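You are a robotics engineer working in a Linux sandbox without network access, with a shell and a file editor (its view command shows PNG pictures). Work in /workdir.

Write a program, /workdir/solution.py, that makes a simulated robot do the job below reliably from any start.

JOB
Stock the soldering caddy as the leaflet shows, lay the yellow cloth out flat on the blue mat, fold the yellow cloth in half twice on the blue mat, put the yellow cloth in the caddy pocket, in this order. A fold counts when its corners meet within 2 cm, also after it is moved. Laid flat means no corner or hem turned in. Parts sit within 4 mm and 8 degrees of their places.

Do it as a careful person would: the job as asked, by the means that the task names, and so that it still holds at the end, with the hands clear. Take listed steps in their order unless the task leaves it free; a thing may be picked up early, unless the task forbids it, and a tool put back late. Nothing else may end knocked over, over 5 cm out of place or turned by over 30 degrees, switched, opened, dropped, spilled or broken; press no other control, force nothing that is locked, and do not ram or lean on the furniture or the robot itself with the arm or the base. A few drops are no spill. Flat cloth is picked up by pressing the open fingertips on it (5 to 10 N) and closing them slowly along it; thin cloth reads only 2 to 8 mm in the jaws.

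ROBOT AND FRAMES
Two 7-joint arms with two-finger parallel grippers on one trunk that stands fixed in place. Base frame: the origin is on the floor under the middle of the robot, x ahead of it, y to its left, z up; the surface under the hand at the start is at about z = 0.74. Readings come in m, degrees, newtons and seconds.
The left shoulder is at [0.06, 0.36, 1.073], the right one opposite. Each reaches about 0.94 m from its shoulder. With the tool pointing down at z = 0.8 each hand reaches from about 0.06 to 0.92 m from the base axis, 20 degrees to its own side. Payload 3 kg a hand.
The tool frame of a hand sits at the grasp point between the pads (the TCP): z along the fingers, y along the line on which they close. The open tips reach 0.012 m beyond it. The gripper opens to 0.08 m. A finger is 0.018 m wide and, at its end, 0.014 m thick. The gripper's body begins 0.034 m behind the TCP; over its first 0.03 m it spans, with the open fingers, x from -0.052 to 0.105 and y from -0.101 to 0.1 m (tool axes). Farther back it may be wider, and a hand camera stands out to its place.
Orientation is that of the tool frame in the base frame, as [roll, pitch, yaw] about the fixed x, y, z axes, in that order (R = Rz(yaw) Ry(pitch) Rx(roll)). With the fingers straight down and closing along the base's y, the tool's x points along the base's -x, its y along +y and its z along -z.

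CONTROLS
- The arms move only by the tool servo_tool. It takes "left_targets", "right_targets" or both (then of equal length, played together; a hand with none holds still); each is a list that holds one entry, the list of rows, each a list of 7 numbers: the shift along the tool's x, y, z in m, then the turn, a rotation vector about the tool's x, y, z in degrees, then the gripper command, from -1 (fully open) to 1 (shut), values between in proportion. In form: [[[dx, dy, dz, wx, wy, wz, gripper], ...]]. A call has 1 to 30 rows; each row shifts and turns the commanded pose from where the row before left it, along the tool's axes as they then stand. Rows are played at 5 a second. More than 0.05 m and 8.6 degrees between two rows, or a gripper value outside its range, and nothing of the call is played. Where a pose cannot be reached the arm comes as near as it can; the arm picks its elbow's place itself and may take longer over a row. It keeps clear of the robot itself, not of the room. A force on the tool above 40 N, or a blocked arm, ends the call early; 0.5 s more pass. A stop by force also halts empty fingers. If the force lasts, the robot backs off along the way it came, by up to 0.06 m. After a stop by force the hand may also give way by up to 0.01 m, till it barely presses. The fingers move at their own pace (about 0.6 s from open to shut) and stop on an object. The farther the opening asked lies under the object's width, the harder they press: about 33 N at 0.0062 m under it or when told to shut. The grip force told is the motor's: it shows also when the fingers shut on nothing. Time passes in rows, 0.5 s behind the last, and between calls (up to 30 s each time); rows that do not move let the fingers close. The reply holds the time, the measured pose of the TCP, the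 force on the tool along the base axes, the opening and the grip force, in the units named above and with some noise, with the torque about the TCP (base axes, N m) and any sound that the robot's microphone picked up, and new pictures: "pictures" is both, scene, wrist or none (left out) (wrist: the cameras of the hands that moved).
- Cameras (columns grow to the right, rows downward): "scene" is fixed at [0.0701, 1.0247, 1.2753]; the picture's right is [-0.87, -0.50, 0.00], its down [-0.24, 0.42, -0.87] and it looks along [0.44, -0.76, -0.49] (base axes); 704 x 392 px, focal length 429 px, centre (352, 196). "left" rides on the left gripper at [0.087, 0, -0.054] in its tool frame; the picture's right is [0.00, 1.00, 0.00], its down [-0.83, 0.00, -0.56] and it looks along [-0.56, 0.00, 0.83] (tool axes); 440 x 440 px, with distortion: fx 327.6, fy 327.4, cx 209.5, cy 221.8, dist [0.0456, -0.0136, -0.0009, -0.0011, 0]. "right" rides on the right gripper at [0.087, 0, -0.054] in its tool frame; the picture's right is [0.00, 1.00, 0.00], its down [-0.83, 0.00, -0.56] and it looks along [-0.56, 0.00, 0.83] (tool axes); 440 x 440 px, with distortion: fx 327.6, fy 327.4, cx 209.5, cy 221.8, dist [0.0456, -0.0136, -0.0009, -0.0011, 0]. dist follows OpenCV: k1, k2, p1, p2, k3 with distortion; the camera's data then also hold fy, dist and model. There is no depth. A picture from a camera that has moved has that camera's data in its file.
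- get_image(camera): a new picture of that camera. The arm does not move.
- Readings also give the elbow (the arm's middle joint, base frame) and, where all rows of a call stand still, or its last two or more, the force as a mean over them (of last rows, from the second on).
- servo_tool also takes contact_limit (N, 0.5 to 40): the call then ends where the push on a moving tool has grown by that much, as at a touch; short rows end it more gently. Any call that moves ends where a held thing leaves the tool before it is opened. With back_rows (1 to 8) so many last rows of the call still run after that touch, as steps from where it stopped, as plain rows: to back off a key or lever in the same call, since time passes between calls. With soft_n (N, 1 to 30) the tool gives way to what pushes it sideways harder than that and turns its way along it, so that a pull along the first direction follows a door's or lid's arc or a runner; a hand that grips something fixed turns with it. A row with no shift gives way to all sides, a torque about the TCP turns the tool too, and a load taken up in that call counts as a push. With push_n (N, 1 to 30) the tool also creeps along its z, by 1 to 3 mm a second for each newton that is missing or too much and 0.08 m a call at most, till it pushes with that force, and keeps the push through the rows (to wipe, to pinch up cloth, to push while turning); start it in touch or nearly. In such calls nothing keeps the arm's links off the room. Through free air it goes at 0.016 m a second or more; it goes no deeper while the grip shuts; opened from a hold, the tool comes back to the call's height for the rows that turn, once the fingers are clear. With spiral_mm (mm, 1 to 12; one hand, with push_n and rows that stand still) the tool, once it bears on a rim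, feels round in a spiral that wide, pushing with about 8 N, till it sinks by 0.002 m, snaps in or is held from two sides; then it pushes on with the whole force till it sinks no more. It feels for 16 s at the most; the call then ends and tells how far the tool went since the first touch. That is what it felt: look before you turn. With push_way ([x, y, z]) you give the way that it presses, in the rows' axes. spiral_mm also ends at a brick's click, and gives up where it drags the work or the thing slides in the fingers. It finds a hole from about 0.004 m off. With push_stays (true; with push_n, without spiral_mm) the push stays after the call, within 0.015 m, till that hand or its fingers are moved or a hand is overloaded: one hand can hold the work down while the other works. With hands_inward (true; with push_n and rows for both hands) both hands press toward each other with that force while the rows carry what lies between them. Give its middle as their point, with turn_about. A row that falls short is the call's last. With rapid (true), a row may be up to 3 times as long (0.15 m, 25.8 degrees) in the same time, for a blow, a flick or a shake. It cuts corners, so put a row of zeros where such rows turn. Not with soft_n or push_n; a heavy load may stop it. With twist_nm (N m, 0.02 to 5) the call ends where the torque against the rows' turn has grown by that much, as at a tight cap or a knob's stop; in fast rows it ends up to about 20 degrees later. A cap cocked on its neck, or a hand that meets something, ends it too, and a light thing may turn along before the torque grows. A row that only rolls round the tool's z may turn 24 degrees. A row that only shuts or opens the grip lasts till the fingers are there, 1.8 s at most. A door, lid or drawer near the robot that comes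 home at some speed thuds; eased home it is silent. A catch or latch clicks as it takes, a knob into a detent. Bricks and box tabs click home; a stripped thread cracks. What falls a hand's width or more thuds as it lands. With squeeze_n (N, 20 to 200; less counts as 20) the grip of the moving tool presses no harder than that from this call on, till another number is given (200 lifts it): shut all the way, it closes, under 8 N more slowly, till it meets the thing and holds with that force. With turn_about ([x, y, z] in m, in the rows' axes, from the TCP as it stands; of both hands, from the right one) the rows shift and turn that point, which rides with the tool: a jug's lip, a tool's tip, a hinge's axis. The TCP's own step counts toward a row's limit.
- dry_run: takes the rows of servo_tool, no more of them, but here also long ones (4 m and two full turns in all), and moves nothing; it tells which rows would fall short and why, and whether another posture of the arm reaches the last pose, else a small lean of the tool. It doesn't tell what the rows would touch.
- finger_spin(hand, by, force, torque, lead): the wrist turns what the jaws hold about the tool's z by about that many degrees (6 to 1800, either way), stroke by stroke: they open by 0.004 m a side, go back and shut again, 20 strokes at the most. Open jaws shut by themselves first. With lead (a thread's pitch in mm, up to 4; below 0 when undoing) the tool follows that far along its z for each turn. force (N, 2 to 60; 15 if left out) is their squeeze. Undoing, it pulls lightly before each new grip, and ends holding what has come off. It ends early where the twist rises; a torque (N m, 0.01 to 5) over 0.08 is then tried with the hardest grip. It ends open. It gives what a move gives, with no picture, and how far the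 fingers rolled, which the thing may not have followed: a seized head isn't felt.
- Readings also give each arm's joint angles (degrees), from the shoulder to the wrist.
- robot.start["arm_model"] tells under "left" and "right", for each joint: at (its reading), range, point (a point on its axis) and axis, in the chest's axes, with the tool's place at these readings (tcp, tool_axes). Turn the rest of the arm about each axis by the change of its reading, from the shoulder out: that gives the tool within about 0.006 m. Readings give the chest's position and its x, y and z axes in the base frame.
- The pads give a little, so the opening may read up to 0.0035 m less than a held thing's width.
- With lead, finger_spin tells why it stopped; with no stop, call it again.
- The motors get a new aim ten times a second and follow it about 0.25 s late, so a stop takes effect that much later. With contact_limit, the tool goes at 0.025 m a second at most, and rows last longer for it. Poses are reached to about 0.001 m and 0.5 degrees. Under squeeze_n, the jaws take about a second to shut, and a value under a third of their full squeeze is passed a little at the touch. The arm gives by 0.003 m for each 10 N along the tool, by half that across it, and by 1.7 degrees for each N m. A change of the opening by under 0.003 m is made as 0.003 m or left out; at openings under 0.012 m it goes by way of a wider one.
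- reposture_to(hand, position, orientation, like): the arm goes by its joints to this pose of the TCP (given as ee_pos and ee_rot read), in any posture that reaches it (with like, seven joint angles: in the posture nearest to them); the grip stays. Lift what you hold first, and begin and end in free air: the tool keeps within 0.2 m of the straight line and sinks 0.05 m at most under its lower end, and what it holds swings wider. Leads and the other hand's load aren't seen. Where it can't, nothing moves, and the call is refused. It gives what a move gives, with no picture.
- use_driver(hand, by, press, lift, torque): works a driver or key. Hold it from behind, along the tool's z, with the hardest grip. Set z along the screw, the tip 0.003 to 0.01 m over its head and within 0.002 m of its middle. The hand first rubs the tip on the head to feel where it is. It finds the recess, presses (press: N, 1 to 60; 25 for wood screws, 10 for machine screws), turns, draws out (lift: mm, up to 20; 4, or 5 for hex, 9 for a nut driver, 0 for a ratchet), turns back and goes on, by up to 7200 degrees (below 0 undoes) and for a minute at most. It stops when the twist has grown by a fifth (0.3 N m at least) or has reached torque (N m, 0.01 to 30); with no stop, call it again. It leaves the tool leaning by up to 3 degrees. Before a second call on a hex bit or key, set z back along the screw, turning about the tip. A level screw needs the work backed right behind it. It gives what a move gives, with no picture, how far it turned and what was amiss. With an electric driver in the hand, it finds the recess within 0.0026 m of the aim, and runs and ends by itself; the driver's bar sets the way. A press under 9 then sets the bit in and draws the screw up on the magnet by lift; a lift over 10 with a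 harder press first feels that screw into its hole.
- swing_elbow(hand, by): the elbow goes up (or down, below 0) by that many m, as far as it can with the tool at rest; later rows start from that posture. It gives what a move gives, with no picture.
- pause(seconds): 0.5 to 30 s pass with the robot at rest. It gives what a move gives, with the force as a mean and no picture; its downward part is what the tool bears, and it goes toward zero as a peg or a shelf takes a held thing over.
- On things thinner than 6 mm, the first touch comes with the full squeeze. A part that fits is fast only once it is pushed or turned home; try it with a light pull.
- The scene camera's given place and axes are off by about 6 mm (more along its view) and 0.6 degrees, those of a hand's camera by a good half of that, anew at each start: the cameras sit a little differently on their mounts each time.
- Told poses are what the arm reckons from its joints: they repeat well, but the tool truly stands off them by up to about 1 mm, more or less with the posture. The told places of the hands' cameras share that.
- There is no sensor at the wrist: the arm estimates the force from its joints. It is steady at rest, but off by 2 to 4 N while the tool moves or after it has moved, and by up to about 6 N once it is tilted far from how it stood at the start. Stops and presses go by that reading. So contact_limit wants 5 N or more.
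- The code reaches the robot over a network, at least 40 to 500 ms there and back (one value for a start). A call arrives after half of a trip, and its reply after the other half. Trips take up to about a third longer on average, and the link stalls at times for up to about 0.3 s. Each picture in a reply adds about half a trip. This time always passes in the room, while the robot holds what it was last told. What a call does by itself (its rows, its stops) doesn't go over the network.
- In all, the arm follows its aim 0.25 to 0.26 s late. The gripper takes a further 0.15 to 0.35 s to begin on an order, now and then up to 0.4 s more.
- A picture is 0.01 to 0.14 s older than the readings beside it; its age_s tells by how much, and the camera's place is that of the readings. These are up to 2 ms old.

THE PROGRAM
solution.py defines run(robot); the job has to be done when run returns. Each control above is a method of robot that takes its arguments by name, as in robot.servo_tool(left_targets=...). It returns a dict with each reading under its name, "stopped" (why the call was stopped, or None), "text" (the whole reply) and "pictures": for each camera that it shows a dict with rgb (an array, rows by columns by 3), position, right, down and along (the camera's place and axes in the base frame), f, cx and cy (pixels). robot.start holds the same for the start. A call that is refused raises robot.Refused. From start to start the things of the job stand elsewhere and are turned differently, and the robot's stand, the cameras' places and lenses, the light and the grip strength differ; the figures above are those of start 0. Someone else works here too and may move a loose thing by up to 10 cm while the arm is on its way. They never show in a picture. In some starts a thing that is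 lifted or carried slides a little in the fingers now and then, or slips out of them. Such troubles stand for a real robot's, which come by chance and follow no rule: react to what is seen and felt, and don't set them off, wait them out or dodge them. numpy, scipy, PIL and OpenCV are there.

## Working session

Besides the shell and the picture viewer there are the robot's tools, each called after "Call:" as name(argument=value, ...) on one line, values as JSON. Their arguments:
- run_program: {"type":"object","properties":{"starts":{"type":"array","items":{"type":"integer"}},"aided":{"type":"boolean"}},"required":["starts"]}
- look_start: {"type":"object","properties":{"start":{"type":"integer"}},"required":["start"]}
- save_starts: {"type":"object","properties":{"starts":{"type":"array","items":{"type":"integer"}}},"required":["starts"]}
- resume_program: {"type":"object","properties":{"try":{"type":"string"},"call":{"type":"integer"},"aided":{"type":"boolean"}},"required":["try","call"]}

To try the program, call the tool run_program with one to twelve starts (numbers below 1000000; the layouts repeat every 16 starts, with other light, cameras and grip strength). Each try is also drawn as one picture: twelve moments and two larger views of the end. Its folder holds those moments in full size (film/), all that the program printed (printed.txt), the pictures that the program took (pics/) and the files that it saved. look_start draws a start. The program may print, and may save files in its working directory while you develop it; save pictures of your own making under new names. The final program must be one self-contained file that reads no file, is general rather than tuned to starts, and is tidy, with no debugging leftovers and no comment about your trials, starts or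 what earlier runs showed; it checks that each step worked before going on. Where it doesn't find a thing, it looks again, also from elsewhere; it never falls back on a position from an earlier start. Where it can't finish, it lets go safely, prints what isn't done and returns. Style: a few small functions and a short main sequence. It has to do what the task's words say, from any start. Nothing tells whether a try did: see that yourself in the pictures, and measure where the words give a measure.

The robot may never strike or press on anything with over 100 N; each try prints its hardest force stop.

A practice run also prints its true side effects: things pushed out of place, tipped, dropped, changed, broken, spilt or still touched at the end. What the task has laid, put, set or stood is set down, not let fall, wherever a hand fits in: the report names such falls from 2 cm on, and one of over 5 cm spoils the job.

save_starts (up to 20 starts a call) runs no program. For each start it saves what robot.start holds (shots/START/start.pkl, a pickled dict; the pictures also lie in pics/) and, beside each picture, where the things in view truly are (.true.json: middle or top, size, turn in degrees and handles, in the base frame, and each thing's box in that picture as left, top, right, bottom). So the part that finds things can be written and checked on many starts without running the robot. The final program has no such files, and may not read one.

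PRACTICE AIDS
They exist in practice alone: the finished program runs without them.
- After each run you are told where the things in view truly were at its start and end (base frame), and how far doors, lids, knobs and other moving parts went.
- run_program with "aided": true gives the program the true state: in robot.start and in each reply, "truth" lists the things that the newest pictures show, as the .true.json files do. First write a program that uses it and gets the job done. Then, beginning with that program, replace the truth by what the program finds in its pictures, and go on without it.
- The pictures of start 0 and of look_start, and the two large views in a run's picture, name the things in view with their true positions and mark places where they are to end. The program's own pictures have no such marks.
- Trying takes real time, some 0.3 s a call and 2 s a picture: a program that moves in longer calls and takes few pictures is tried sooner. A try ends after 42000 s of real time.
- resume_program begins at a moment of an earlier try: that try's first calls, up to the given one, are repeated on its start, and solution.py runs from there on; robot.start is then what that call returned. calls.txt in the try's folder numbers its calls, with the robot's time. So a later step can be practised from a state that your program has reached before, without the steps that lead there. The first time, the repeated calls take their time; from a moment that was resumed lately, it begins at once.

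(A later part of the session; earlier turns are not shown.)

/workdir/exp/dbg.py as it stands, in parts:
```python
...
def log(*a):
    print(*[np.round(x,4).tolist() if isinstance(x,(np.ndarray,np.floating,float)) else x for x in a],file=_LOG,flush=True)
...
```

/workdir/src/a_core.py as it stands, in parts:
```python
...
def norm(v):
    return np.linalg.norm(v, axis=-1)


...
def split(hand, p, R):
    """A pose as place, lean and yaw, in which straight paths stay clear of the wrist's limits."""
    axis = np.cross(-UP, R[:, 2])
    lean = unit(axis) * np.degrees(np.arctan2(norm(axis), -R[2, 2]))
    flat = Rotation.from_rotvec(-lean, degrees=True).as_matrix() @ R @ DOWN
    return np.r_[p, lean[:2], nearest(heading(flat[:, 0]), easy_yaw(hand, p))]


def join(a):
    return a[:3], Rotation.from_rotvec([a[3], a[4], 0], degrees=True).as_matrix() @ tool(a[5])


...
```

View /workdir/v/m.png

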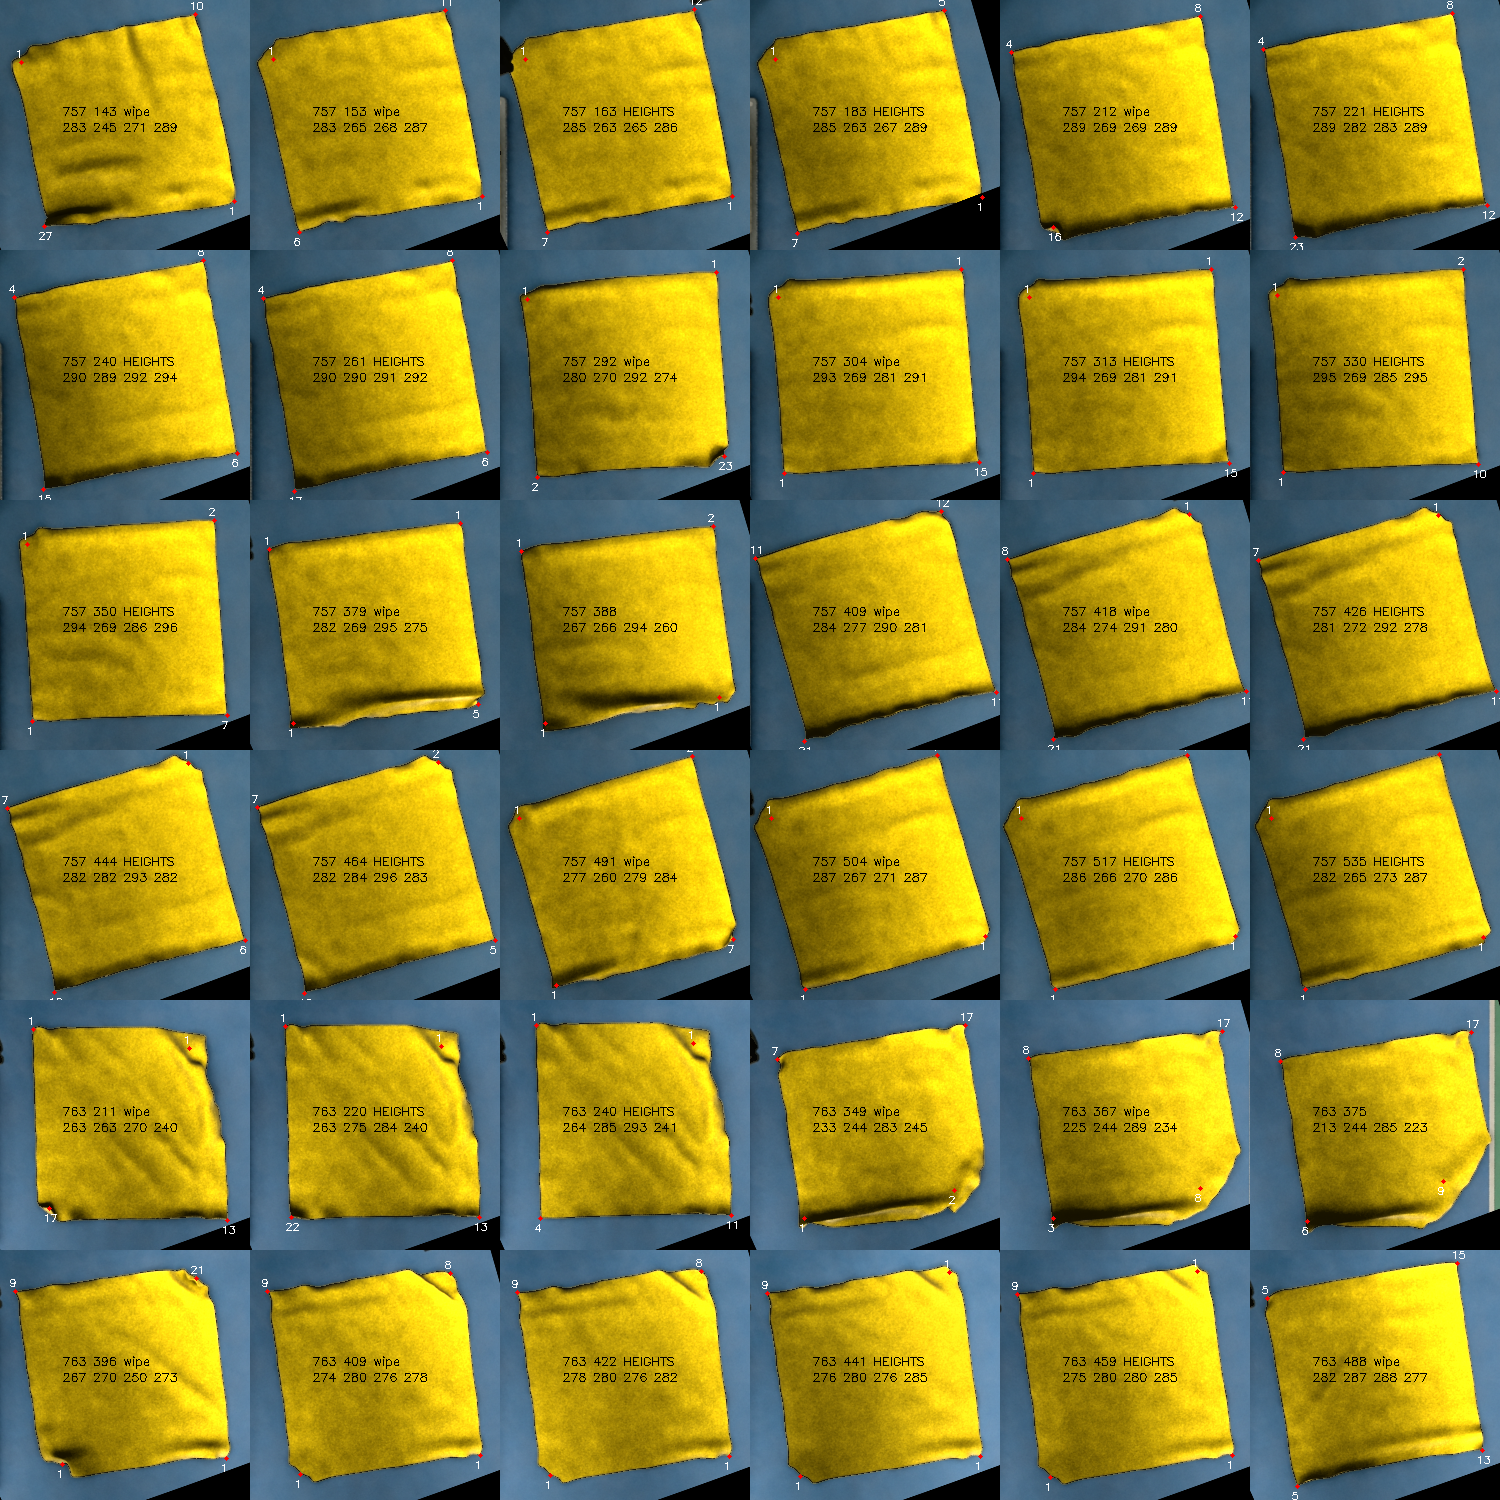

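```bash
cd /workdir
for s in 753 754 756 758 759 760 761 762 763; do echo == $s; awk '/^ONCE/{p=1} /^TWICE|^state/{if(p&&/TWICE/)print substr($0,1,40); p=0} p' runs/049_start$s/log.txt | grep -v "unwind\|SHORT\|^close\|folded?\|^comb\|^draped" | sed -e 's/ xy .*z /z/; s/real [0-9]* //; s/F \[[^]]*\] //g' | cut -c1-150; done
```

```text
== 753
ONCE gaps [2, 8, 293, 295, 297, 298]z[13, 12, 1, 8] top 15 open 0.51
  hem shown [-2.5, -2.0] 734.9
  hem shown [8.0, 8.0] 737.4
  hem shown [12.0, 12.5] 739.8
  STOP 753.0 stopped in row 12 (right hand): the held thing left the tool; the commanded pose is now th
slid back t 755.6 | l [0.49, -0.1235, 0.759] w 0.0059 | r [0.5793, -0.2188, 0.757] w 0.0153
pinched HemRidge 2 stretch [0.18 0.11] t 761.9 | l [0.4902, -0.1236, 0.7602] w 0.0032 | r [0.5793, -0.2188, 0.7572] w 0.0058
  STOP 767.5 stopped in row 3 (left hand): the force on the tool changed by as much as was asked; the c
tightened 0.130 to 0.126 t 767.5 | l [0.673, -0.0522, 0.8995] w 0.0032 | r [0.7575, -0.1531, 0.8999] w 0.0022
hanging gaps [9, 13, 23, 28, 31, 35]z[16, 8, 17, 17] top 161 open 0.1
TWICE gaps [4, 7, 25, 26, 29, 30] xy [[6
ONCE gaps [3, 7, 295, 295, 297, 297]z[2, 7, 1, 2] top 12 open 0.51
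  hem shown [-1.5, -1.5] 1136.8
  hem shown [8.5, 8.5] 1139.2
  hem shown [13.0, 12.0] 1141.6
  STOP 1160.6 stopped in row 7 (left hand): the held thing left the tool; the commanded pose is now the 
slid back t 1160.6 | l [0.4907, -0.1289, 0.7568] w 0.0074 | r [0.5783, -0.2219, 0.7568] w 0.013
pinched HemRidge 2 stretch [0.18 0.11] t 1167.1 | l [0.4906, -0.129, 0.7579] w 0.0074 | r [0.5782, -0.2219, 0.757] w 0.0023
  STOP 1172.9 stopped in row 3 (left hand): the held thing left the tool; the commanded pose is now the 
tightened 0.128 to 0.132 t 1172.9 | l [0.6718, -0.0505, 0.9007] w 0.0 | r [0.7599, -0.1564, 0.9001] w 0.0023
hanging gaps [5, 12, 13, 47, 52, 52]z[1, 5, 1, 1] top 161 open 0.13
  STOP 1173.6 stopped in row 1 (left hand): the held thing left the tool; the commanded pose is now the 
TWICE gaps [4, 16, 18, 43, 46, 47] xy [[
== 754
ONCE gaps [5, 10, 294, 294, 295, 296]z[18, 13, 5, 14] top 18 open 0.51
  hem shown [-1.0, -1.0] 467.7
  hem shown [8.5, 9.5] 470.2
  hem shown [13.0, 13.5] 472.7
  STOP 475.5 stopped in row 8 (left hand): the force on the tool passed its limit at 63 N (the readings
  STOP 476.7 stopped in row 1 (left hand): the force on the tool passed its limit at 51 N (the readings
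  PINCH FAILED
ONCE gaps [5, 11, 291, 292, 294, 294]z[17, 13, 5, 14] top 17 open 0.51
  hem shown [-0.0, -0.0] 502.3
  hem shown [9.5, 9.5] 504.8
  hem shown [13.5, 13.5] 507.3
  STOP 522.2 stopped in row 5 (left hand): the held thing left the tool; the commanded pose is now the 
slid back t 522.2 | l [0.5169, -0.0686, 0.7581] w 0.0059 | r [0.5839, -0.1699, 0.757] w 0.0136
pinched HemRidge 2 stretch [0.15 0.11] t 528.4 | l [0.5171, -0.0687, 0.7592] w 0.0021 | r [0.5836, -0.1698, 0.7573] w 0.0038
  PINCH FAILED
ONCE gaps [14, 15, 280, 284, 292, 295]z[1, 5, 2, 14] top 14 open 0.52
  hem shown [-0.0, -0.0] 1135.0
  hem shown [9.5, 9.5] 1137.5
  hem shown [12.5, 12.0] 1140.0
  STOP 1142.2 stopped in row 7 (left hand): the force on the tool passed its limit at 76 N (the readings
  STOP 1143.3 stopped in row 1 (left hand): the force on the tool passed its limit at 47 N (the readings
  PINCH FAILED
ONCE gaps [14, 17, 275, 283, 285, 292]z[1, 5, 4, 15] top 15 open 0.52
  hem shown [-0.0, -0.0] 1168.7
  STOP 1170.6 stopped in row 6 (left hand): the force on the tool passed its limit at 53 N (the readings
  hem shown [3.5, 4.0] 1170.6
  hem shown [6.5, 6.5] 1173.1
  STOP 1174.9 stopped in row 5 (left hand): the force on the tool passed its limit at 48 N (the readings
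  hem shown [5.0, 5.5] 1174.9
  PINCH FAILED
== 756
ONCE gaps [4, 4, 296, 297, 297, 298]z[1, 1, 2, 5] top 10 open 0.51
  hem shown [-3.0, -2.5] 356.3
  hem shown [6.0, 8.0] 358.7
  hem shown [13.5, 14.0] 361.1
slid back t 377.6 | l [0.4472, -0.2215, 0.7566] w 0.0055 | r [0.5472, -0.2996, 0.7564] w 0.013
pinched HemRidge 2 stretch [0.23 0.09] t 379.4 | l [0.4467, -0.2211, 0.7565] w 0.0041 | r [0.5462, -0.2996, 0.7564] w 0.0024
  STOP 384.1 stopped in row 3 (right hand): the force on the tool changed by as much as was asked; the 
tightened 0.127 to 0.125 t 384.1 | l [0.5644, -0.1119, 0.9002] w 0.0041 | r [0.6485, -0.212, 0.9004] w 0.0019
hanging gaps [6, 14, 27, 29, 40, 42]z[16, 11, 14, 16] top 163 open 0.12
TWICE gaps [6, 6, 8, 11, 11, 15] xy [[51
ONCE gaps [4, 11, 292, 295, 295, 299]z[11, 8, 3, 14] top 14 open 0.51
  hem shown [-5.0, -5.0] 1082.9
  hem shown [0.5, 0.5] 1087.3
  hem shown [9.5, 9.5] 1089.7
  hem shown [12.5, 12.0] 1092.1
slid back t 1109.4 | l [0.4466, -0.2235, 0.7562] w 0.0055 | r [0.5478, -0.3008, 0.7562] w 0.0125
pinched HemRidge 2 stretch [0.23 0.09] t 1115.6 | l [0.4464, -0.2237, 0.7562] w 0.0026 | r [0.5471, -0.3007, 0.7562] w 0.005
  PINCH FAILED
ONCE gaps [4, 12, 264, 265, 267, 267]z[9, 6, 3, 13] top 22 open 0.47
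== 758
ONCE gaps [12, 16, 290, 293, 295, 299]z[13, 2, 1, 17] top 17 open 0.51
  hem shown [-3.5, -2.5] 398.2
  hem shown [1.0, 1.0] 402.4
  hem shown [11.5, 11.0] 404.7
slid back t 422.5 | l [0.4299, -0.2852, 0.7548] w 0.0062 | r [0.5465, -0.347, 0.7565] w 0.0135
pinched HemRidge 2 stretch [0.28 0.1 ] t 428.6 | l [0.43, -0.2852, 0.7552] w 0.0031 | r [0.546, -0.3466, 0.7568] w 0.0044
  STOP 434.3 stopped in row 3 (right hand): the force on the tool changed by as much as was asked; the 
tightened 0.131 to 0.128 t 434.3 | l [0.6977, -0.1947, 0.9006] w 0.0031 | r [0.7449, -0.3198, 0.8999] w 0.0021
hanging gaps [11, 15, 23, 26, 31, 46]z[16, 15, 14, 19] top 163 open 0.08
TWICE gaps [9, 10, 12, 14, 15, 20] xy [[
ONCE gaps [4, 7, 294, 295, 296, 298]z[1, 4, 8, 1] top 12 open 0.51
  hem shown [-0.5, -0.5] 1194.0
  hem shown [9.5, 9.5] 1196.2
  hem shown [12.5, 12.5] 1198.5
slid back t 1213.8 | l [0.4325, -0.2865, 0.7545] w 0.0057 | r [0.5482, -0.3474, 0.7568] w 0.0135
pinched HemRidge 2 stretch [0.28 0.1 ] t 1220.0 | l [0.4321, -0.2861, 0.7545] w 0.0057 | r [0.548, -0.3474, 0.7569] w 0.0039
  STOP 1225.5 stopped in row 3 (right hand): the force on the tool changed by as much as was asked; the 
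tightened 0.131 to 0.128 t 1225.5 | l [0.6982, -0.1951, 0.8996] w 0.0 | r [0.7436, -0.3207, 0.9] w 0.0021
hanging gaps [19, 21, 34, 38, 53, 71]z[1, 1, 1, 1] top 161 open 0.15
TWICE gaps [20, 27, 30, 33, 38, 39] xy [
== 759
ONCE gaps [4, 10, 295, 295, 298, 298]z[11, 8, 1, 11] top 14 open 0.51
  hem shown [-0.0, -0.0] 587.7
  hem shown [9.5, 9.5] 590.0
  hem shown [13.5, 13.0] 592.2
slid back t 609.3 | l [0.4449, -0.2456, 0.7548] w 0.0059 | r [0.5544, -0.3179, 0.7569] w 0.014
pinched HemRidge 2 stretch [0.25 0.1 ] t 611.1 | l [0.4447, -0.2458, 0.7558] w 0.0032 | r [0.5544, -0.3181, 0.7568] w 0.0024
tightened 0.131 to 0.138 t 616.5 | l [0.6681, -0.1427, 0.9003] w 0.0032 | r [0.7163, -0.2719, 0.9004] w 0.0021
hanging gaps [8, 14, 18, 22, 24, 28]z[17, 13, 15, 19] top 163 open 0.09
TWICE gaps [6, 12, 13, 16, 16, 17] xy [[
ONCE gaps [10, 12, 292, 294, 297, 299]z[10, 11, 1, 1] top 12 open 0.51
  hem shown [-3.0, -2.5] 1412.8
  hem shown [7.5, 7.5] 1415.1
  hem shown [13.0, 13.5] 1417.4
slid back t 1434.4 | l [0.4459, -0.2424, 0.7552] w 0.0066 | r [0.5563, -0.3122, 0.7567] w 0.0143
pinched HemRidge 2 stretch [0.25 0.1 ] t 1436.6 | l [0.4459, -0.2423, 0.7562] w 0.0024 | r [0.5563, -0.3123, 0.7567] w 0.0021
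  PINCH FAILED
ONCE gaps [6, 12, 262, 262, 268, 268]z[7, 10, 1, 1] top 25 open 0.46
END stow_cloth t 1450.0 | l [0.5003, 0.3399, 1.021] w 0.0794 | r [0.5631, -0.2715, 1.021] w 0.078
== 760
ONCE gaps [7, 9, 291, 292, 296, 297]z[1, 1, 8, 8] top 17 open 0.5
  hem shown [-3.5, -3.5] 505.0
  hem shown [1.5, 0.5] 509.4
  hem shown [10.0, 9.0] 511.9
  hem shown [13.5, 13.0] 514.3
slid back t 532.6 | l [0.3841, -0.2313, 0.7565] w 0.0059 | r [0.5033, -0.2776, 0.7565] w 0.0135
pinched HemRidge 2 stretch [0.21 0.06] t 534.5 | l [0.3841, -0.2312, 0.7575] w 0.0033 | r [0.5032, -0.2776, 0.7566] w 0.002
tightened 0.128 to 0.134 t 540.0 | l [0.5776, -0.116, 0.9002] w 0.0033 | r [0.6442, -0.2317, 0.8994] w 0.002
hanging gaps [10, 12, 17, 18, 26, 30]z[14, 16, 16, 18] top 163 open 0.08
TWICE gaps [4, 7, 8, 11, 14, 15] xy [[51
ONCE gaps [19, 29, 269, 282, 293, 307]z[7, 3, 5, 19] top 19 open 0.51
== 761
ONCE gaps [3, 4, 294, 294, 297, 297]z[5, 8, 6, 4] top 13 open 0.51
  hem shown [0.5, -0.0] 823.3
  hem shown [10.5, 10.5] 825.5
  hem shown [12.0, 11.5] 827.8
slid back t 843.6 | l [0.4278, -0.2406, 0.7576] w 0.0056 | r [0.5387, -0.3105, 0.7567] w 0.0136
pinched HemRidge 2 stretch [0.24 0.08] t 845.7 | l [0.4281, -0.2407, 0.7576] w 0.0042 | r [0.5384, -0.3101, 0.7568] w 0.0035
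  STOP 851.4 stopped in row 3 (right hand): the force on the tool changed by as much as was asked; the 
tightened 0.130 to 0.127 t 851.4 | l [0.6283, -0.1854, 0.9009] w 0.0042 | r [0.6744, -0.3097, 0.8988] w 0.0021
hanging gaps [5, 7, 36, 36, 36, 37]z[16, 17, 17, 11] top 161 open 0.11
TWICE gaps [4, 8, 11, 13, 14, 15] xy [[5
== 762
ONCE gaps [11, 13, 288, 289, 298, 298]z[1, 10, 12, 1] top 12 open 0.51
  hem shown [-0.5, -1.0] 543.3
  hem shown [9.5, 9.0] 546.0
  hem shown [12.5, 12.5] 548.6
slid back t 565.5 | l [0.4191, -0.2882, 0.7562] w 0.0057 | r [0.5306, -0.3544, 0.7564] w 0.0138
pinched HemRidge 2 stretch [0.27 0.08] t 567.6 | l [0.4184, -0.2877, 0.7565] w 0.0032 | r [0.5306, -0.3545, 0.7564] w 0.0022
tightened 0.131 to 0.135 t 573.3 | l [0.6671, -0.2331, 0.8998] w 0.0032 | r [0.7145, -0.3598, 0.9] w 0.0019
hanging gaps [8, 23, 24, 25, 32, 42]z[10, 20, 19, 11] top 161 open 0.09
TWICE gaps [6, 9, 14, 16, 20, 20] xy [[6
== 763
ONCE gaps [10, 18, 281, 285, 293, 298]z[15, 6, 1, 14] top 19 open 0.51
  hem shown [-0.5, -0.5] 1558.4
  hem shown [10.0, 10.5] 1560.9
  hem shown [13.0, 13.0] 1563.3
slid back t 1580.8 | l [0.4804, -0.1765, 0.7559] w 0.0057 | r [0.5795, -0.2603, 0.7566] w 0.0133
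pinched HemRidge 2 stretch [0.21 0.12] t 1587.1 | l [0.4802, -0.1763, 0.7565] w 0.003 | r [0.5794, -0.2604, 0.7566] w 0.0046
  STOP 1592.9 stopped in row 3 (left hand): the force on the tool changed by as much as was asked; the c
tightened 0.130 to 0.127 t 1592.9 | l [0.7385, -0.1354, 0.9003] w 0.003 | r [0.7844, -0.2601, 0.9] w 0.0019
hanging gaps [5, 12, 16, 22, 23, 26]z[23, 16, 12, 30] top 166 open 0.08
TWICE gaps [5, 17, 20, 21, 25, 27] xy [[
```

```bash
cd /workdir && grep -n "SLIP" -A14 src/f_cloth_043.py | head -90; cat t_hs.py | head -30; cat t_track2.py
```

```text
180:        if isinstance(grips[0], HemRidge) and SLIP:
181-            say(rig, "first grip")  #DEV
182-            even_out(rig, grips[0], grips[0].slid)
183-        for g in grips:
184-            if rig.width(g.hand) < min(g.least, TWOFOLD) and rig.go({g.hand: [g.pressing(up) + (g.wide,) for up in (0.012, 0.02, 0.02, 0.012, 0.008)]}):
185-                log("  REGRIP", g.hand)  #DEV
186-                gather(rig, [g])
187-        say(rig, "pinched %s %d stretch %s" % (type(grips[0]).__name__, grips[-1].layers, np.round([g.stretch() for g in grips], 2)), hands)  #DEV
188-        if all(rig.width(g.hand) > g.least for g in grips):
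189-            return True
190-    log("  PINCH FAILED")  #DEV
191-    rig.play({hand: [(*raised(rig.pose(hand), up), 0.04) for up in (0.003, 0.004, 0.005, 0.02, 0.05)] for hand in hands})
192-    return False
193-
194-
--
510:    if grips[0].layers > 1 and SLIP:  #DEV
511-        half = carry.half  #DEV
512-        for k in range(12):  #DEV
513-            carry.half += 0.0015  #DEV
514-            carry.move([(start, length + 0.02, line)] * 3, 0.02, pictures="wrist"); say(rig, "pull"); gaps("pull")  #DEV
515-            if norm(np.subtract(rig.now["left_ft_force"], rig.now["right_ft_force"])[:2]) / 2 > 24 or carry.half > half + grips[0].slid / 2 + 0.006: break  #DEV
516-        carry.half -= 0.004; carry.move([(start, length + 0.02, line)] * 3, 0.02, pictures="wrist"); say(rig, "eased"); gaps("hanging")  #DEV
517-    carry.lay(hem - way * drag / 4, way, length, length - 0.04, line, 0, drag)
518-    carry.move([(hem + way * (length + 0.002), 0.004 * grips[-1].layers + 0.004, line)], 0.08, pictures=PICS)
519-    gaps("draped")  #DEV
520-    carry.let_go(way, False, 0.045)
521-
522-
523-def fold_once(rig, terrain, corners, place):
524-    """Folds the flat cloth into a strip; gives the strip's shape if the layers match."""
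# t_hs.py RUN starts: the hem_shown pictures with the logged lack
from off import *
import re
ims=[]
for s in sys.argv[2:]:
    d=f'runs/{sys.argv[1]}_start{s}'; T=open(d+'/log.txt').read(); lacks=[float(x) for x in re.findall(r'hem lacks (\S+)',T)]
    F=[f for f in pics(d,'left') if not os.path.exists(f.replace('left','right')) and json.load(open(f[:-3]+'json'))['position'][2]<.825 and json.load(open(f[:-3]+'json'))['position'][1]<.1]
    print(s,len(F),len(lacks))
    for f,l in zip(F,lacks):
        im=cv2.imread(f)[::-1,::-1][40:330,20:420].copy(); cv2.putText(im,'%s %s %d'%(s,os.path.basename(f)[:4],l*1000),(3,15),0,.5,(0,0,255),1); ims.append(im)
grid(ims[:25],5)
# layers through fold 2 and the pocket, relative to the inner layers. t_track2.py RUN starts
import sys,re,numpy as np
def P(l): return np.c_[np.array(eval(re.search(r' xy (\[\[.*?\]\])',l)[1])),eval(re.search(r' z (\[.*?\])',l)[1])].astype(float)
for s in sys.argv[2:]:
    L=open('runs/%s_start%s/log.txt'%(sys.argv[1],s)).read().split('\n'); flat=None; on=False
    for l in L:
        if l.startswith('close'):
            c=np.array(eval(l[6:l.index(' open')]))
            if float(l.split('open ')[1].split()[0])>.85: flat=(c-[0,0,.74])*1000; on=False
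        if l.startswith('ONCE'):
            q=flat-flat.mean(0); o=[int(np.argmax(q[:,:2]@d)) for d in ((-1,.8),(.8,1),(1,-.8),(-.8,-1))]; on=True; print(s,flat[o,2].round().astype(int))
        elif on and l.startswith(('hanging','draped','pull gaps','comb','regrip gaps','TWICE','POCKET','stack gaps','down','carried')):
            c=P(l)[o]; h=0
            if not l.startswith(('POCKET','down','carried','comb')): h=np.radians(float([k for k in L if k.startswith('  place')][-1].split('] ')[1].split()[0]))
            A=np.array([[np.cos(h),-np.sin(h)],[np.sin(h),np.cos(h)]]); q=np.c_[(c[:,:2]-c[1:3,:2].mean(0))@A,c[:,2]-(c[1:3,2].mean() if l.startswith(('hang','carr','pull')) else 0)].round().astype(int)
            print('   %-8s'%l.split()[0],*[k+str(q[:,i].tolist()).replace(', ',',').ljust(18) for i,k in enumerate('uvz')])
```

```bash
cd /workdir && for s in 756 758 759 760 761 762 763 753; do echo == $s; grep -E "^(TAKE|lip grip 4|TWICE|POCKET|stack)" runs/049_start$s/log.txt | sed -e 's/ xy .*z /z/; s/real [0-9]* //; s/F \[[^]]*\] //g; s/\[0\.[0-9]*, -*0\.[0-9]*, /[/g' | cut -c1-120 | awk '/^TAKE/{printf "%s %s ",$2,$3} /^lip/{printf "%s %s %s %s",$8,$10,$13,$15} /^TWICE|^POCKET/{print " ->",$0}'; done; python3 t_track2.py 049 756 758 759 760 761 762 | grep -E "==|TWICE|POCKET"
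```

```text
== 756
 -> TWICE gaps [6, 6, 8, 11, 11, 15]z[4, 3, 1, 10] top 21 open 0.27
0.027 -0.0015 [0.7603] 0.0038 [0.7616] 0.0024 -> TWICE gaps [2, 4, 4, 5, 5, 8]z[4, 3, 1, 8] top 15 open 0.27
0.033 -0.0015 [0.7615] 0.0036 [0.761] 0.0029 -> TWICE gaps [2, 5, 7, 19, 22, 22]z[4, 3, 1, 7] top 20 open 0.27
0.033 0.0005 [0.7636] 0.0055 [0.7627] 0.0026 -> TWICE gaps [5, 9, 9, 12, 20, 21]z[3, 2, 1, 6] top 19 open 0.28
0.021 0.0005 [0.7641] 0.0031 [0.7629] 0.0024 -> TWICE gaps [4, 11, 12, 32, 42, 42]z[4, 3, 1, 6] top 23 open 0.28
0.033 -0.0015 [0.7601] 0.0048 [0.7609] 0.0029 -> POCKET gaps [3, 4, 6, 45, 48, 48]z[18, 17, 15, 20] top 35 open 0.26
== 758
 -> TWICE gaps [9, 10, 12, 14, 15, 20]z[1, 6, 7, 20] top 20 open 0.26
0.033 0.003 [0.7657] 0.0036 [0.7652] 0.0029 -> TWICE gaps [6, 15, 16, 21, 23, 24]z[4, 2, 2, 17] top 19 open 0.27
0.021 0.0005 [0.7624] 0.0034 [0.7631] 0.0031 -> TWICE gaps [4, 15, 15, 19, 23, 25]z[4, 3, 3, 17] top 18 open 0.27
0.033 0.003 [0.766] 0.0034 [0.7659] 0.0026 -> TWICE gaps [3, 10, 13, 14, 15, 22]z[1, 7, 8, 21] top 21 open 0.27
0.033 0.0005 [0.7614] 0.006 [0.7631] 0.0029 -> TWICE gaps [2, 10, 13, 14, 15, 21]z[1, 7, 8, 21] top 21 open 0.27
0.033 -0.0015 [0.7596] 0.0065 [0.7609] 0.0031 -> POCKET gaps [2, 10, 12, 14, 14, 18]z[15, 20, 21, 33] top 33 open 0.26
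 -> TWICE gaps [20, 27, 30, 33, 38, 39]z[1, 1, 1, 1] top 34 open 0.23
0.027 0.003 [0.7636] 0.0018 [0.7658] 0.0021 -> POCKET gaps [21, 31, 50, 114, 115, 117]z[1, 23, 1, 1] top 96 open 0.21
== 759
 -> TWICE gaps [6, 12, 13, 16, 16, 17]z[1, 2, 4, 14] top 28 open 0.26
0.033 -0.0015 [0.7605] 0.0066 [0.7617] 0.0035 -> TWICE gaps [4, 7, 10, 11, 15, 17]z[1, 3, 9, 18] top 18 open 0.26
0.027 0.0005 [0.7613] 0.0059 [0.7626] 0.0032 -> TWICE gaps [5, 5, 9, 10, 15, 17]z[1, 4, 9, 18] top 18 open 0.26
0.027 0.003 [0.7635] 0.0053 [0.7655] 0.0028 -> TWICE gaps [5, 7, 9, 13, 16, 19]z[1, 4, 9, 19] top 19 open 0.27
0.027 0.0005 [0.7618] 0.0059 [0.7624] 0.0032 -> TWICE gaps [6, 6, 9, 12, 16, 19]z[1, 4, 9, 19] top 19 open 0.26
0.027 0.003 [0.7639] 0.0063 [0.7649] 0.0028 -> POCKET gaps [5, 6, 9, 11, 16, 17]z[15, 17, 23, 32] top 32 open 0.26
== 760
 -> TWICE gaps [4, 7, 8, 11, 14, 15]z[8, 7, 1, 10] top 21 open 0.27
0.021 0.003 [0.766] 0.0036 [0.7657] 0.0026 -> TWICE gaps [5, 6, 10, 10, 11, 11]z[7, 7, 1, 10] top 19 open 0.27
0.033 0.0005 [0.7614] 0.0059 [0.7625] 0.003 -> TWICE gaps [6, 7, 7, 10, 10, 11]z[7, 7, 1, 10] top 18 open 0.27
0.033 0.0005 [0.7618] 0.0059 [0.7623] 0.0033 -> TWICE gaps [2, 5, 5, 10, 11, 11]z[8, 7, 1, 11] top 15 open 0.27
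0.027 0.0005 [0.7615] 0.004 [0.7629] 0.003 -> TWICE gaps [2, 6, 7, 9, 11, 15]z[9, 7, 1, 13] top 15 open 0.27
0.021 -0.0015 [0.7593] 0.004 [0.7605] 0.0033 -> POCKET gaps [2, 6, 7, 9, 11, 14]z[23, 21, 15, 26] top 30 open 0.26
== 761
 -> TWICE gaps [4, 8, 11, 13, 14, 15]z[7, 8, 1, 1] top 19 open 0.27
0.033 0.0005 [0.761] 0.0059 [0.7629] 0.0126 -> TWICE gaps [1, 5, 8, 9, 10, 11]z[8, 9, 1, 1] top 15 open 0.26
0.021 0.0005 [0.7619] 0.0053 [0.763] 0.0 -> TWICE gaps [1, 5, 8, 9, 10, 11]z[8, 9, 1, 1] top 14 open 0.27
0.027 0.0005 [0.7613] 0.0049 [0.7629] 0.0 -> TWICE gaps [1, 5, 8, 9, 10, 11]z[8, 9, 1, 1] top 15 open 0.26
0.027 0.003 [0.764] 0.0046 [0.7653] 0.0 -> TWICE gaps [2, 5, 7, 9, 9, 11]z[7, 9, 1, 1] top 18 open 0.26
0.027 0.0005 [0.7609] 0.0046 [0.7628] 0.0 -> TWICE gaps [2, 5, 7, 9, 9, 11]z[7, 9, 1, 1] top 19 open 0.26
== 762
 -> TWICE gaps [6, 9, 14, 16, 20, 20]z[7, 19, 1, 6] top 20 open 0.26
0.027 -0.0015 [0.7614] 0.0035 [0.762] 0.003 -> TWICE gaps [5, 11, 16, 16, 17, 17]z[6, 17, 1, 4] top 18 open 0.27
0.033 0.0005 [0.763] 0.0051 [0.7624] 0.0049 -> TWICE gaps [3, 17, 19, 21, 21, 22]z[5, 23, 4, 4] top 23 open 0.26
0.027 -0.0015 [0.7622] 0.0046 [0.7622] 0.003 -> TWICE gaps [7, 14, 15, 16, 18, 20]z[5, 20, 1, 7] top 21 open 0.27
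0.021 0.003 [0.7662] 0.0035 [0.766] 0.0027 -> TWICE gaps [5, 16, 19, 19, 20, 22]z[9, 24, 9, 10] top 24 open 0.27
0.033 -0.0015 [0.7622] 0.0057 [0.7615] 0.003 -> POCKET gaps [4, 11, 14, 15, 16, 16]z[20, 31, 15, 20] top 31 open 0.26
== 763
 -> TWICE gaps [5, 17, 20, 21, 25, 27]z[29, 13, 12, 6] top 31 open 0.26
0.033 0.003 [0.7638] 0.0038 [0.7664] 0.003 -> TWICE gaps [6, 22, 24, 25, 26, 30]z[18, 3, 3, 8] top 29 open 0.27
0.021 0.0005 [0.7612] 0.0023 [0.7627] 0.0038 -> TWICE gaps [5, 14, 61, 64, 64, 68]z[12, 10, 12, 1] top 29 open 0.3
== 753
 -> TWICE gaps [4, 7, 25, 26, 29, 30]z[4, 3, 3, 1] top 30 open 0.28
 -> TWICE gaps [4, 16, 18, 43, 46, 47]z[1, 16, 1, 1] top 37 open 0.21
0.021 -0.0015 [0.7585] 0.0 [0.7619] 0.0025 -> TWICE gaps [4, 16, 19, 45, 46, 47]z[1, 13, 1, 1] top 40 open 0.21
0.021 -0.0015 [0.76] 0.002 [0.762] 0.0025 -> TWICE gaps [1, 25, 26, 75, 85, 85]z[8, 1, 2, 1] top 39 open 0.22
   TWICE    u[3,1,-1,-7]        v[-4,-4,4,3]        z[10,4,3,1]        
   TWICE    u[0,1,-1,-3]        v[-1,-1,1,-2]       z[8,4,3,1]         
   TWICE    u[-19,1,-1,-5]      v[10,1,-1,-1]       z[7,4,3,1]         
   TWICE    u[-18,1,-1,-9]      v[8,2,-2,2]         z[6,3,2,1]         
   TWICE    u[-39,1,-1,-10]     v[17,2,-2,2]        z[6,4,3,1]         
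   POCKET   u[-46,0,0,-4]       v[14,2,-2,-2]       z[20,18,17,15]     
   TWICE    u[-3,2,-2,-8]       v[-2,4,-4,0]        z[20,7,6,1]        
   TWICE    u[-2,1,-1,-22]      v[0,3,-3,1]         z[17,2,2,4]        
   TWICE    u[0,2,-2,-21]       v[-4,0,0,1]         z[17,3,3,4]        
   TWICE    u[-3,1,-1,-10]      v[-3,-1,1,0]        z[21,8,7,1]        
   TWICE    u[-5,1,-1,-10]      v[-2,0,0,0]         z[21,8,7,1]        
   POCKET   u[-6,0,0,-10]       v[-2,0,0,-2]        z[33,21,20,15]     
   TWICE    u[-24,1,-1,-34]     v[21,10,-10,-7]     z[1,1,1,1]         
   POCKET   u[-90,5,-5,-30]     v[69,9,-9,-27]      z[23,1,1,1]        
   TWICE    u[3,1,-1,-7]        v[-6,6,-6,-9]       z[14,4,2,1]        
   TWICE    u[0,-1,1,-2]        v[-5,2,-2,-4]       z[18,9,3,1]        
   TWICE    u[-2,-1,1,-4]       v[-4,1,-1,-1]       z[18,9,4,1]        
   TWICE    u[0,-1,1,-4]        v[-6,2,-2,-2]       z[19,9,4,1]        
   TWICE    u[0,-1,1,-5]        v[-5,1,-1,-1]       z[19,9,4,1]        
   POCKET   u[-2,0,0,-4]        v[-5,1,-1,-2]       z[32,23,17,15]     
   TWICE    u[-1,2,-2,-10]      v[-7,1,-1,-4]       z[10,8,7,1]        
   TWICE    u[-2,0,0,-8]        v[-6,3,-3,-3]       z[10,7,7,1]        
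   TWICE    u[-4,0,0,-8]        v[-1,4,-4,-1]       z[10,7,7,1]        
   TWICE    u[-4,0,0,-8]        v[-1,1,-1,1]        z[11,8,7,1]        
   TWICE    u[-1,1,-1,-7]       v[-3,0,0,2]         z[13,9,7,1]        
   POCKET   u[-2,0,0,-6]        v[-4,0,0,3]         z[26,23,21,15]     
   TWICE    u[1,2,-2,-9]        v[-2,-6,6,3]        z[8,7,1,1]         
   TWICE    u[0,0,0,-4]         v[-2,-2,2,4]        z[9,8,1,1]         
   TWICE    u[0,0,0,-4]         v[-2,-2,2,4]        z[9,8,1,1]         
   TWICE    u[0,0,0,-4]         v[-2,-2,2,4]        z[9,8,1,1]         
   TWICE    u[0,0,0,-4]         v[-2,-2,2,4]        z[9,7,1,1]         
   TWICE    u[1,0,0,-4]         v[-2,-2,2,4]        z[9,7,1,1]         
   TWICE    u[-7,2,-2,-10]      v[-11,2,-2,-2]      z[19,7,6,1]        
   TWICE    u[-10,2,-2,-13]     v[-4,0,0,0]         z[17,6,4,1]        
   TWICE    u[-10,2,-2,-13]     v[-3,0,0,-12]       z[23,5,4,4]        
   TWICE    u[-7,3,-3,-10]      v[-3,-2,2,-10]      z[20,5,7,1]        
   TWICE    u[-8,2,-2,-14]      v[-6,-1,1,-15]      z[24,9,10,9]       
   POCKET   u[-10,2,-2,-12]     v[-2,-2,2,0]        z[31,20,20,15]     
```

```bash
cd /workdir && ls runs | sed 's/_start.*//' | uniq -c | tail -8; cat > t_wipe.py <<'E'
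# effect of wipes on the true corner
import sys,re,glob,numpy as np
rows=[]
def inward(c,i):
    a,b,d=c[(i+1)%4,:2],c[(i-1)%4,:2],c[(i+2)%4,:2]
    return 1000*(.295-(np.linalg.norm(c[i,:2]-a)+np.linalg.norm(c[i,:2]-b))/2)
for R in sys.argv[1:]:
  for f in sorted(glob.glob(f'runs/{R}_start*/log.txt')):
    L=open(f).read().split('\n'); c=None; W=[]; m=None; n=0
    for l in L:
        if l.startswith('state'): n=0
        if l.startswith(('close','state')):
            d=np.array(eval(l[6:l.index(' open')]))
            for p,k in W:
                i=np.argmin(np.linalg.norm(c[:,:2]-p,axis=1)); q=p-c[:,:2].mean(0); far=q@[.96,.28]>0
                rows.append((int(far),k,round((c[i,2]-.74)*1000),round(inward(c,i)),round((d[i,2]-.74)*1000),round(inward(d,i)),f[5:17]))
            n+=bool(W); W=[]; c=d
        if l.startswith('  wipe') and float(l.split()[-1])>0: W.append((np.array(eval(l[l.index('['):l.index(']')+1])),n))
for far in (0,1):
  for k in (0,1):
    print('far' if far else 'near','round',k,' '.join('z%d:%d>z%d:%d'%r[2:6] for r in sorted(rows) if r[:2]==(far,k)))
E
python3 t_wipe.py 048 049
```

```text
      1 042
     12 043
     12 044
      1 045
      1 046
      1 047
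     12 048
     12 049
near round 0 z1:10>z1:7 z1:12>z1:10 z1:12>z1:12 z1:13>z1:10 z1:14>z1:10 z1:14>z1:12 z1:14>z1:16 z1:15>z1:4 z1:15>z1:11 z1:15>z4:14 z1:16>z1:8 z1:16>z1:14 z1:16>z1:17 z1:18>z1:17 z1:18>z1:21 z1:20>z1:9 z1:23>z1:24 z1:25>z1:24 z1:29>z1:29 z1:33>z1:30 z1:35>z1:17 z1:49>z1:49 z1:56>z3:61 z2:10>z1:4 z2:13>z1:8 z2:31>z1:27 z2:47>z24:26 z2:56>z8:66 z2:73>z7:7 z3:11>z4:9 z3:12>z2:5 z3:13>z2:11 z3:13>z3:10 z3:31>z3:31 z3:36>z5:15 z4:12>z2:10 z4:14>z4:14 z4:26>z1:26 z5:12>z3:12 z5:17>z1:31 z5:31>z6:33 z6:19>z1:11 z7:15>z1:8 z7:30>z1:47 z8:15>z2:10 z8:29>z2:25 z8:42>z10:40 z9:18>z7:11 z11:12>z7:13 z11:34>z14:23 z12:14>z9:10 z13:16>z4:10 z14:25>z13:16 z15:18>z5:14 z15:18>z11:15 z15:21>z5:12 z16:10>z12:5 z16:14>z15:7 z16:15>z13:10 z16:26>z23:13 z16:49>z12:50 z17:29>z22:16 z17:30>z19:27 z17:34>z20:24 z18:18>z16:9 z18:19>z18:10 z18:20>z19:11 z18:21>z19:17 z19:16>z14:7 z19:22>z1:12 z19:23>z19:11 z20:20>z17:13 z21:19>z14:22 z21:21>z20:14 z22:18>z21:11 z22:19>z1:6 z23:19>z15:3 z23:26>z11:15 z25:39>z21:26
near round 1 z1:8>z1:9 z1:10>z1:11 z1:11>z1:12 z1:12>z1:12 z1:12>z1:14 z1:14>z1:15 z1:16>z1:16 z1:17>z1:16 z1:17>z1:17 z1:17>z1:20 z1:21>z-11:16 z1:24>z1:24 z1:24>z2:30 z1:29>z1:29 z1:30>z1:26 z1:47>z1:53 z1:49>z1:49 z2:10>z2:9 z2:11>z1:10 z2:25>z1:22 z3:10>z4:10 z3:12>z2:11 z3:31>z3:31 z4:9>z3:13 z4:14>z4:13 z5:12>z4:12 z5:14>z3:14 z6:33>z1:40 z7:7>z6:6 z7:13>z8:14 z8:66>z9:77 z10:40>z11:35 z11:15>z10:13 z12:50>z6:45 z14:22>z13:31 z18:42>z16:38 z19:11>z19:11 z19:17>z19:16 z19:27>z18:26 z24:26>z24:24 z26:37>z18:29
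far round 0 z1:6>z1:3 z1:8>z1:11 z1:8>z1:12 z1:11>z1:6 z1:11>z1:7 z1:14>z1:6 z1:14>z1:9 z1:14>z1:20 z1:15>z1:5 z1:17>z1:19 z1:18>z1:19 z1:19>z1:27 z1:19>z1:39 z1:20>z1:22 z1:20>z1:26 z1:23>z2:45 z1:25>z1:26 z1:29>z1:30 z1:32>z1:31 z1:35>z1:34 z1:38>z1:29 z1:40>z1:50 z1:40>z12:45 z1:42>z2:39 z1:42>z5:38 z1:57>z1:53 z2:34>z1:35 z2:41>z6:42 z3:13>z1:12 z3:20>z1:29 z3:22>z1:29 z4:24>z1:29 z4:24>z1:30 z5:8>z1:6 z5:26>z1:15 z6:8>z1:8 z6:8>z1:9 z6:14>z4:5 z7:10>z1:9 z7:10>z4:6 z7:12>z1:11 z7:30>z1:27 z7:32>z8:29 z9:10>z1:8 z9:14>z2:12 z10:9>z11:4 z10:17>z8:12 z10:23>z18:16 z10:27>z1:23 z10:41>z5:54 z11:17>z11:8 z12:13>z1:13 z12:18>z6:16 z12:28>z11:22 z12:42>z7:34 z14:21>z15:11 z14:33>z13:33 z15:9>z12:6 z15:26>z6:16 z16:80>z18:10 z17:11>z9:4 z17:23>z16:12 z21:26>z8:19
far round 1 z1:8>z1:7 z1:8>z1:9 z1:9>z1:10 z1:9>z1:10 z1:11>z1:11 z1:12>z1:13 z1:12>z1:24 z1:13>z1:16 z1:19>z1:19 z1:19>z1:20 z1:20>z1:20 z1:22>z1:22 z1:26>z1:27 z1:27>z1:26 z1:27>z1:27 z1:29>z1:24 z1:29>z1:28 z1:29>z1:29 z1:29>z1:31 z1:30>z1:30 z1:30>z1:33 z1:31>z1:27 z1:34>z1:37 z1:35>z1:36 z1:43>z1:46 z1:47>z1:61 z1:50>z1:45 z1:53>z2:57 z2:12>z1:12 z2:39>z2:40 z2:45>z1:66 z5:38>z3:41 z5:54>z1:63 z6:16>z3:13 z6:16>z12:18 z6:42>z7:55 z7:34>z7:28 z8:12>z8:12 z8:19>z8:15 z13:33>z13:28 z14:12>z9:7 z18:16>z18:16
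```

```bash
cd /workdir; cat t_force.py; python3 t_force.py 049 | tail -40; python3 t_track2.py 049 753; grep -n "passed its limit" runs/049_start754/calls.txt | cut -c1-330 | head -8; grep "  place" runs/049_start754/log.txt
```

```text
from off import *
import re
rows=[]
for d in sorted(sum([glob.glob('runs/%s_*'%r) for r in sys.argv[1:]],[])):
    T=open(d+'/log.txt').read(); st={'l':0,'r':0}; row={}
    for l in T[max(T.find('END stock'),0):].split('\n'):
        m=re.match(r'  STOP \S+ stopped in row (\d+) \((.)\w+ hand\): the force on the tool passed its limit at (\d+)',l)
        if m and int(m[3])>st[m[2]]: st[m[2]]=int(m[3]); row[m[2]]=int(m[1])
        if l.startswith(('state','close')): st={'l':0,'r':0}
        if l.startswith('pinched'):
            s=eval(re.search(r'stretch (\[.*?\])',l)[1].replace('  ',' ').replace('[ ','[').replace(' ]',']').replace(', ',' ').replace('  ',' ').replace(' ',',')) if 'stretch' in l else None
            for i,(h,p) in enumerate(re.findall(r'\| ([lr]) (\[[^\]]*\])',l)):
                p=np.array(eval(p)); H={'l':'left','r':'right'}[h]
                rows.append((d[5:8]+d[-4:],l.split()[1],h,s[i],S.norm(p[:2]-S.SHOULDER[H][:2]),S.reach_left(H,p),st[h],row.get(h),p[:2].round(2).tolist(),len(s)))
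            st={'l':0,'r':0}
for h in 'lr':
    R=[r for r in rows if r[2]==h]; d=np.array([r[4] for r in R]); f=np.array([r[6] for r in R]); s=np.array([r[3] for r in R])
    print(h,'by stretch',[(round(a,2),int(((s>=a)&(s<a+.04)).sum()),int((f[(s>=a)&(s<a+.04)]>0).sum())) for a in np.arange(-.2,.4,.04) if ((s>=a)&(s<a+.04)).any()])
for r in rows:
    if r[6]: print(*[round(x,3) if isinstance(x,float) else x for x in r])
l by stretch [(np.float64(0.04), 2, 0), (np.float64(0.08), 6, 0), (np.float64(0.12), 17, 0), (np.float64(0.16), 31, 0), (np.float64(0.2), 38, 0), (np.float64(0.24), 28, 0), (np.float64(0.28), 48, 0), (np.float64(0.32), 2, 0)]
r by stretch [(np.float64(-0.16), 1, 1), (np.float64(-0.12), 9, 4), (np.float64(-0.08), 14, 6), (np.float64(-0.04), 17, 5), (np.float64(0.0), 26, 2), (np.float64(0.04), 52, 1), (np.float64(0.08), 49, 1), (np.float64(0.12), 26, 0), (np.float64(0.16), 25, 0), (np.float64(0.2), 3, 0), (np.float64(0.24), 1, 0)]
049t752 Pinch r -0.02 0.442 0.127 44 13 [0.5, -0.38] 2
049t752 Pinch r -0.01 0.462 0.147 55 16 [0.5, -0.48] 2
049t752 Pinch r -0.05 0.425 0.11 55 4 [0.48, -0.4] 2
049t752 Pinch r 0.01 0.485 0.17 48 16 [0.54, -0.44] 2
049t752 Pinch r 0.0 0.476 0.161 62 16 [0.53, -0.45] 2
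049t752 Pinch r 0.06 0.525 0.21 50 3 [0.58, -0.44] 2
049t755 Pinch r -0.08 0.386 0.071 50 4 [0.44, -0.44] 2
049t755 Pinch r -0.12 0.349 0.034 48 11 [0.39, -0.46] 2
049t756 Pinch r -0.13 0.335 0.02 47 16 [0.38, -0.44] 2
049t757 Pinch r -0.05 0.417 0.102 50 10 [0.47, -0.42] 2
049t760 Ridge r 0.02 0.458 0.143 67 5 [0.52, -0.33] 2
049t761 Pinch r -0.1 0.375 0.06 55 16 [0.42, -0.46] 2
049t761 Pinch r -0.06 0.406 0.091 48 16 [0.45, -0.46] 2
049t762 Pinch r -0.12 0.352 0.037 49 16 [0.4, -0.45] 2
049t762 Pinch r -0.03 0.434 0.119 59 15 [0.47, -0.49] 2
049t762 Pinch r 0.1 0.565 0.229 50 3 [0.62, -0.44] 2
049t762 Pinch r -0.04 0.427 0.112 51 10 [0.48, -0.42] 2
049t763 Pinch r -0.05 0.413 0.098 60 6 [0.47, -0.42] 2
049t763 Pinch r -0.01 0.457 0.142 58 15 [0.52, -0.38] 2
049t763 Pinch r -0.06 0.408 0.093 51 13 [0.47, -0.33] 2
753 [ 1  1 16  2]
   hanging  u[7,8,-8,-20]       v[7,10,-10,-8]      z[4,-4,4,4]        
   comb     u[-4,-6,6,-2]       v[12,12,-12,-14]    z[8,7,3,1]         
   draped   u[0,4,-4,-10]       v[12,14,-14,-10]    z[5,4,3,1]         
   TWICE    u[1,4,-4,-10]       v[12,14,-14,-10]    z[4,3,3,1]         
753 [6 8 5 1]
   hanging  u[9,2,-2,-33]       v[-7,2,-2,-37]      z[4,0,0,0]         
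   comb     u[13,0,0,-2]        v[2,2,-2,-50]       z[1,1,1,1]         
   draped   u[-9,2,-2,-24]      v[-3,-1,1,-39]      z[17,1,1,1]        
   TWICE    u[-8,2,-2,-24]      v[-3,-1,1,-40]      z[16,1,1,1]        
   TWICE    u[-12,2,-2,-24]     v[2,-1,1,-40]       z[13,1,1,1]        
   stack    u[-33,2,-2,-22]     v[11,-1,1,-41]      z[12,1,1,1]        
   TWICE    u[-64,0,0,-24]      v[57,0,0,-7]        z[1,2,1,8]         
  place [0.24, -0.205] 0.0 [0.043, 0.153, 0.048, 0.198, 0.065, 0.048, 0.467, 0.381, 0.234, 0.05, 0.045, 0.296, 0.173, 0.234, 0.11, 0.281, 0.126, 0.204, 0.241, 0.293, 0.294]
  place [0.21, -0.195] 32.0 [0.041, 0.043, 0.137, 0.098, 0.101, 0.103, 0.092, 0.185, 0.154, 0.148, 0.22, 0.818, 0.136, 0.156, 0.153, 0.221, 0.717, 0.085, 0.164, 0.158, 0.269, 0.375, 0.06, 0.17, 0.16, 0.289, 0.304, 0.041, 0.176, 0.162, 0.313, 0.265]
  place [0.27, -0.18] 20.0 [0.071, 0.346, 0.268, 0.044, 0.121, 0.084, 0.166, 0.108, 0.075, 0.073, 0.222, 0.241, 0.258, 0.075, 0.048, 0.184]
```

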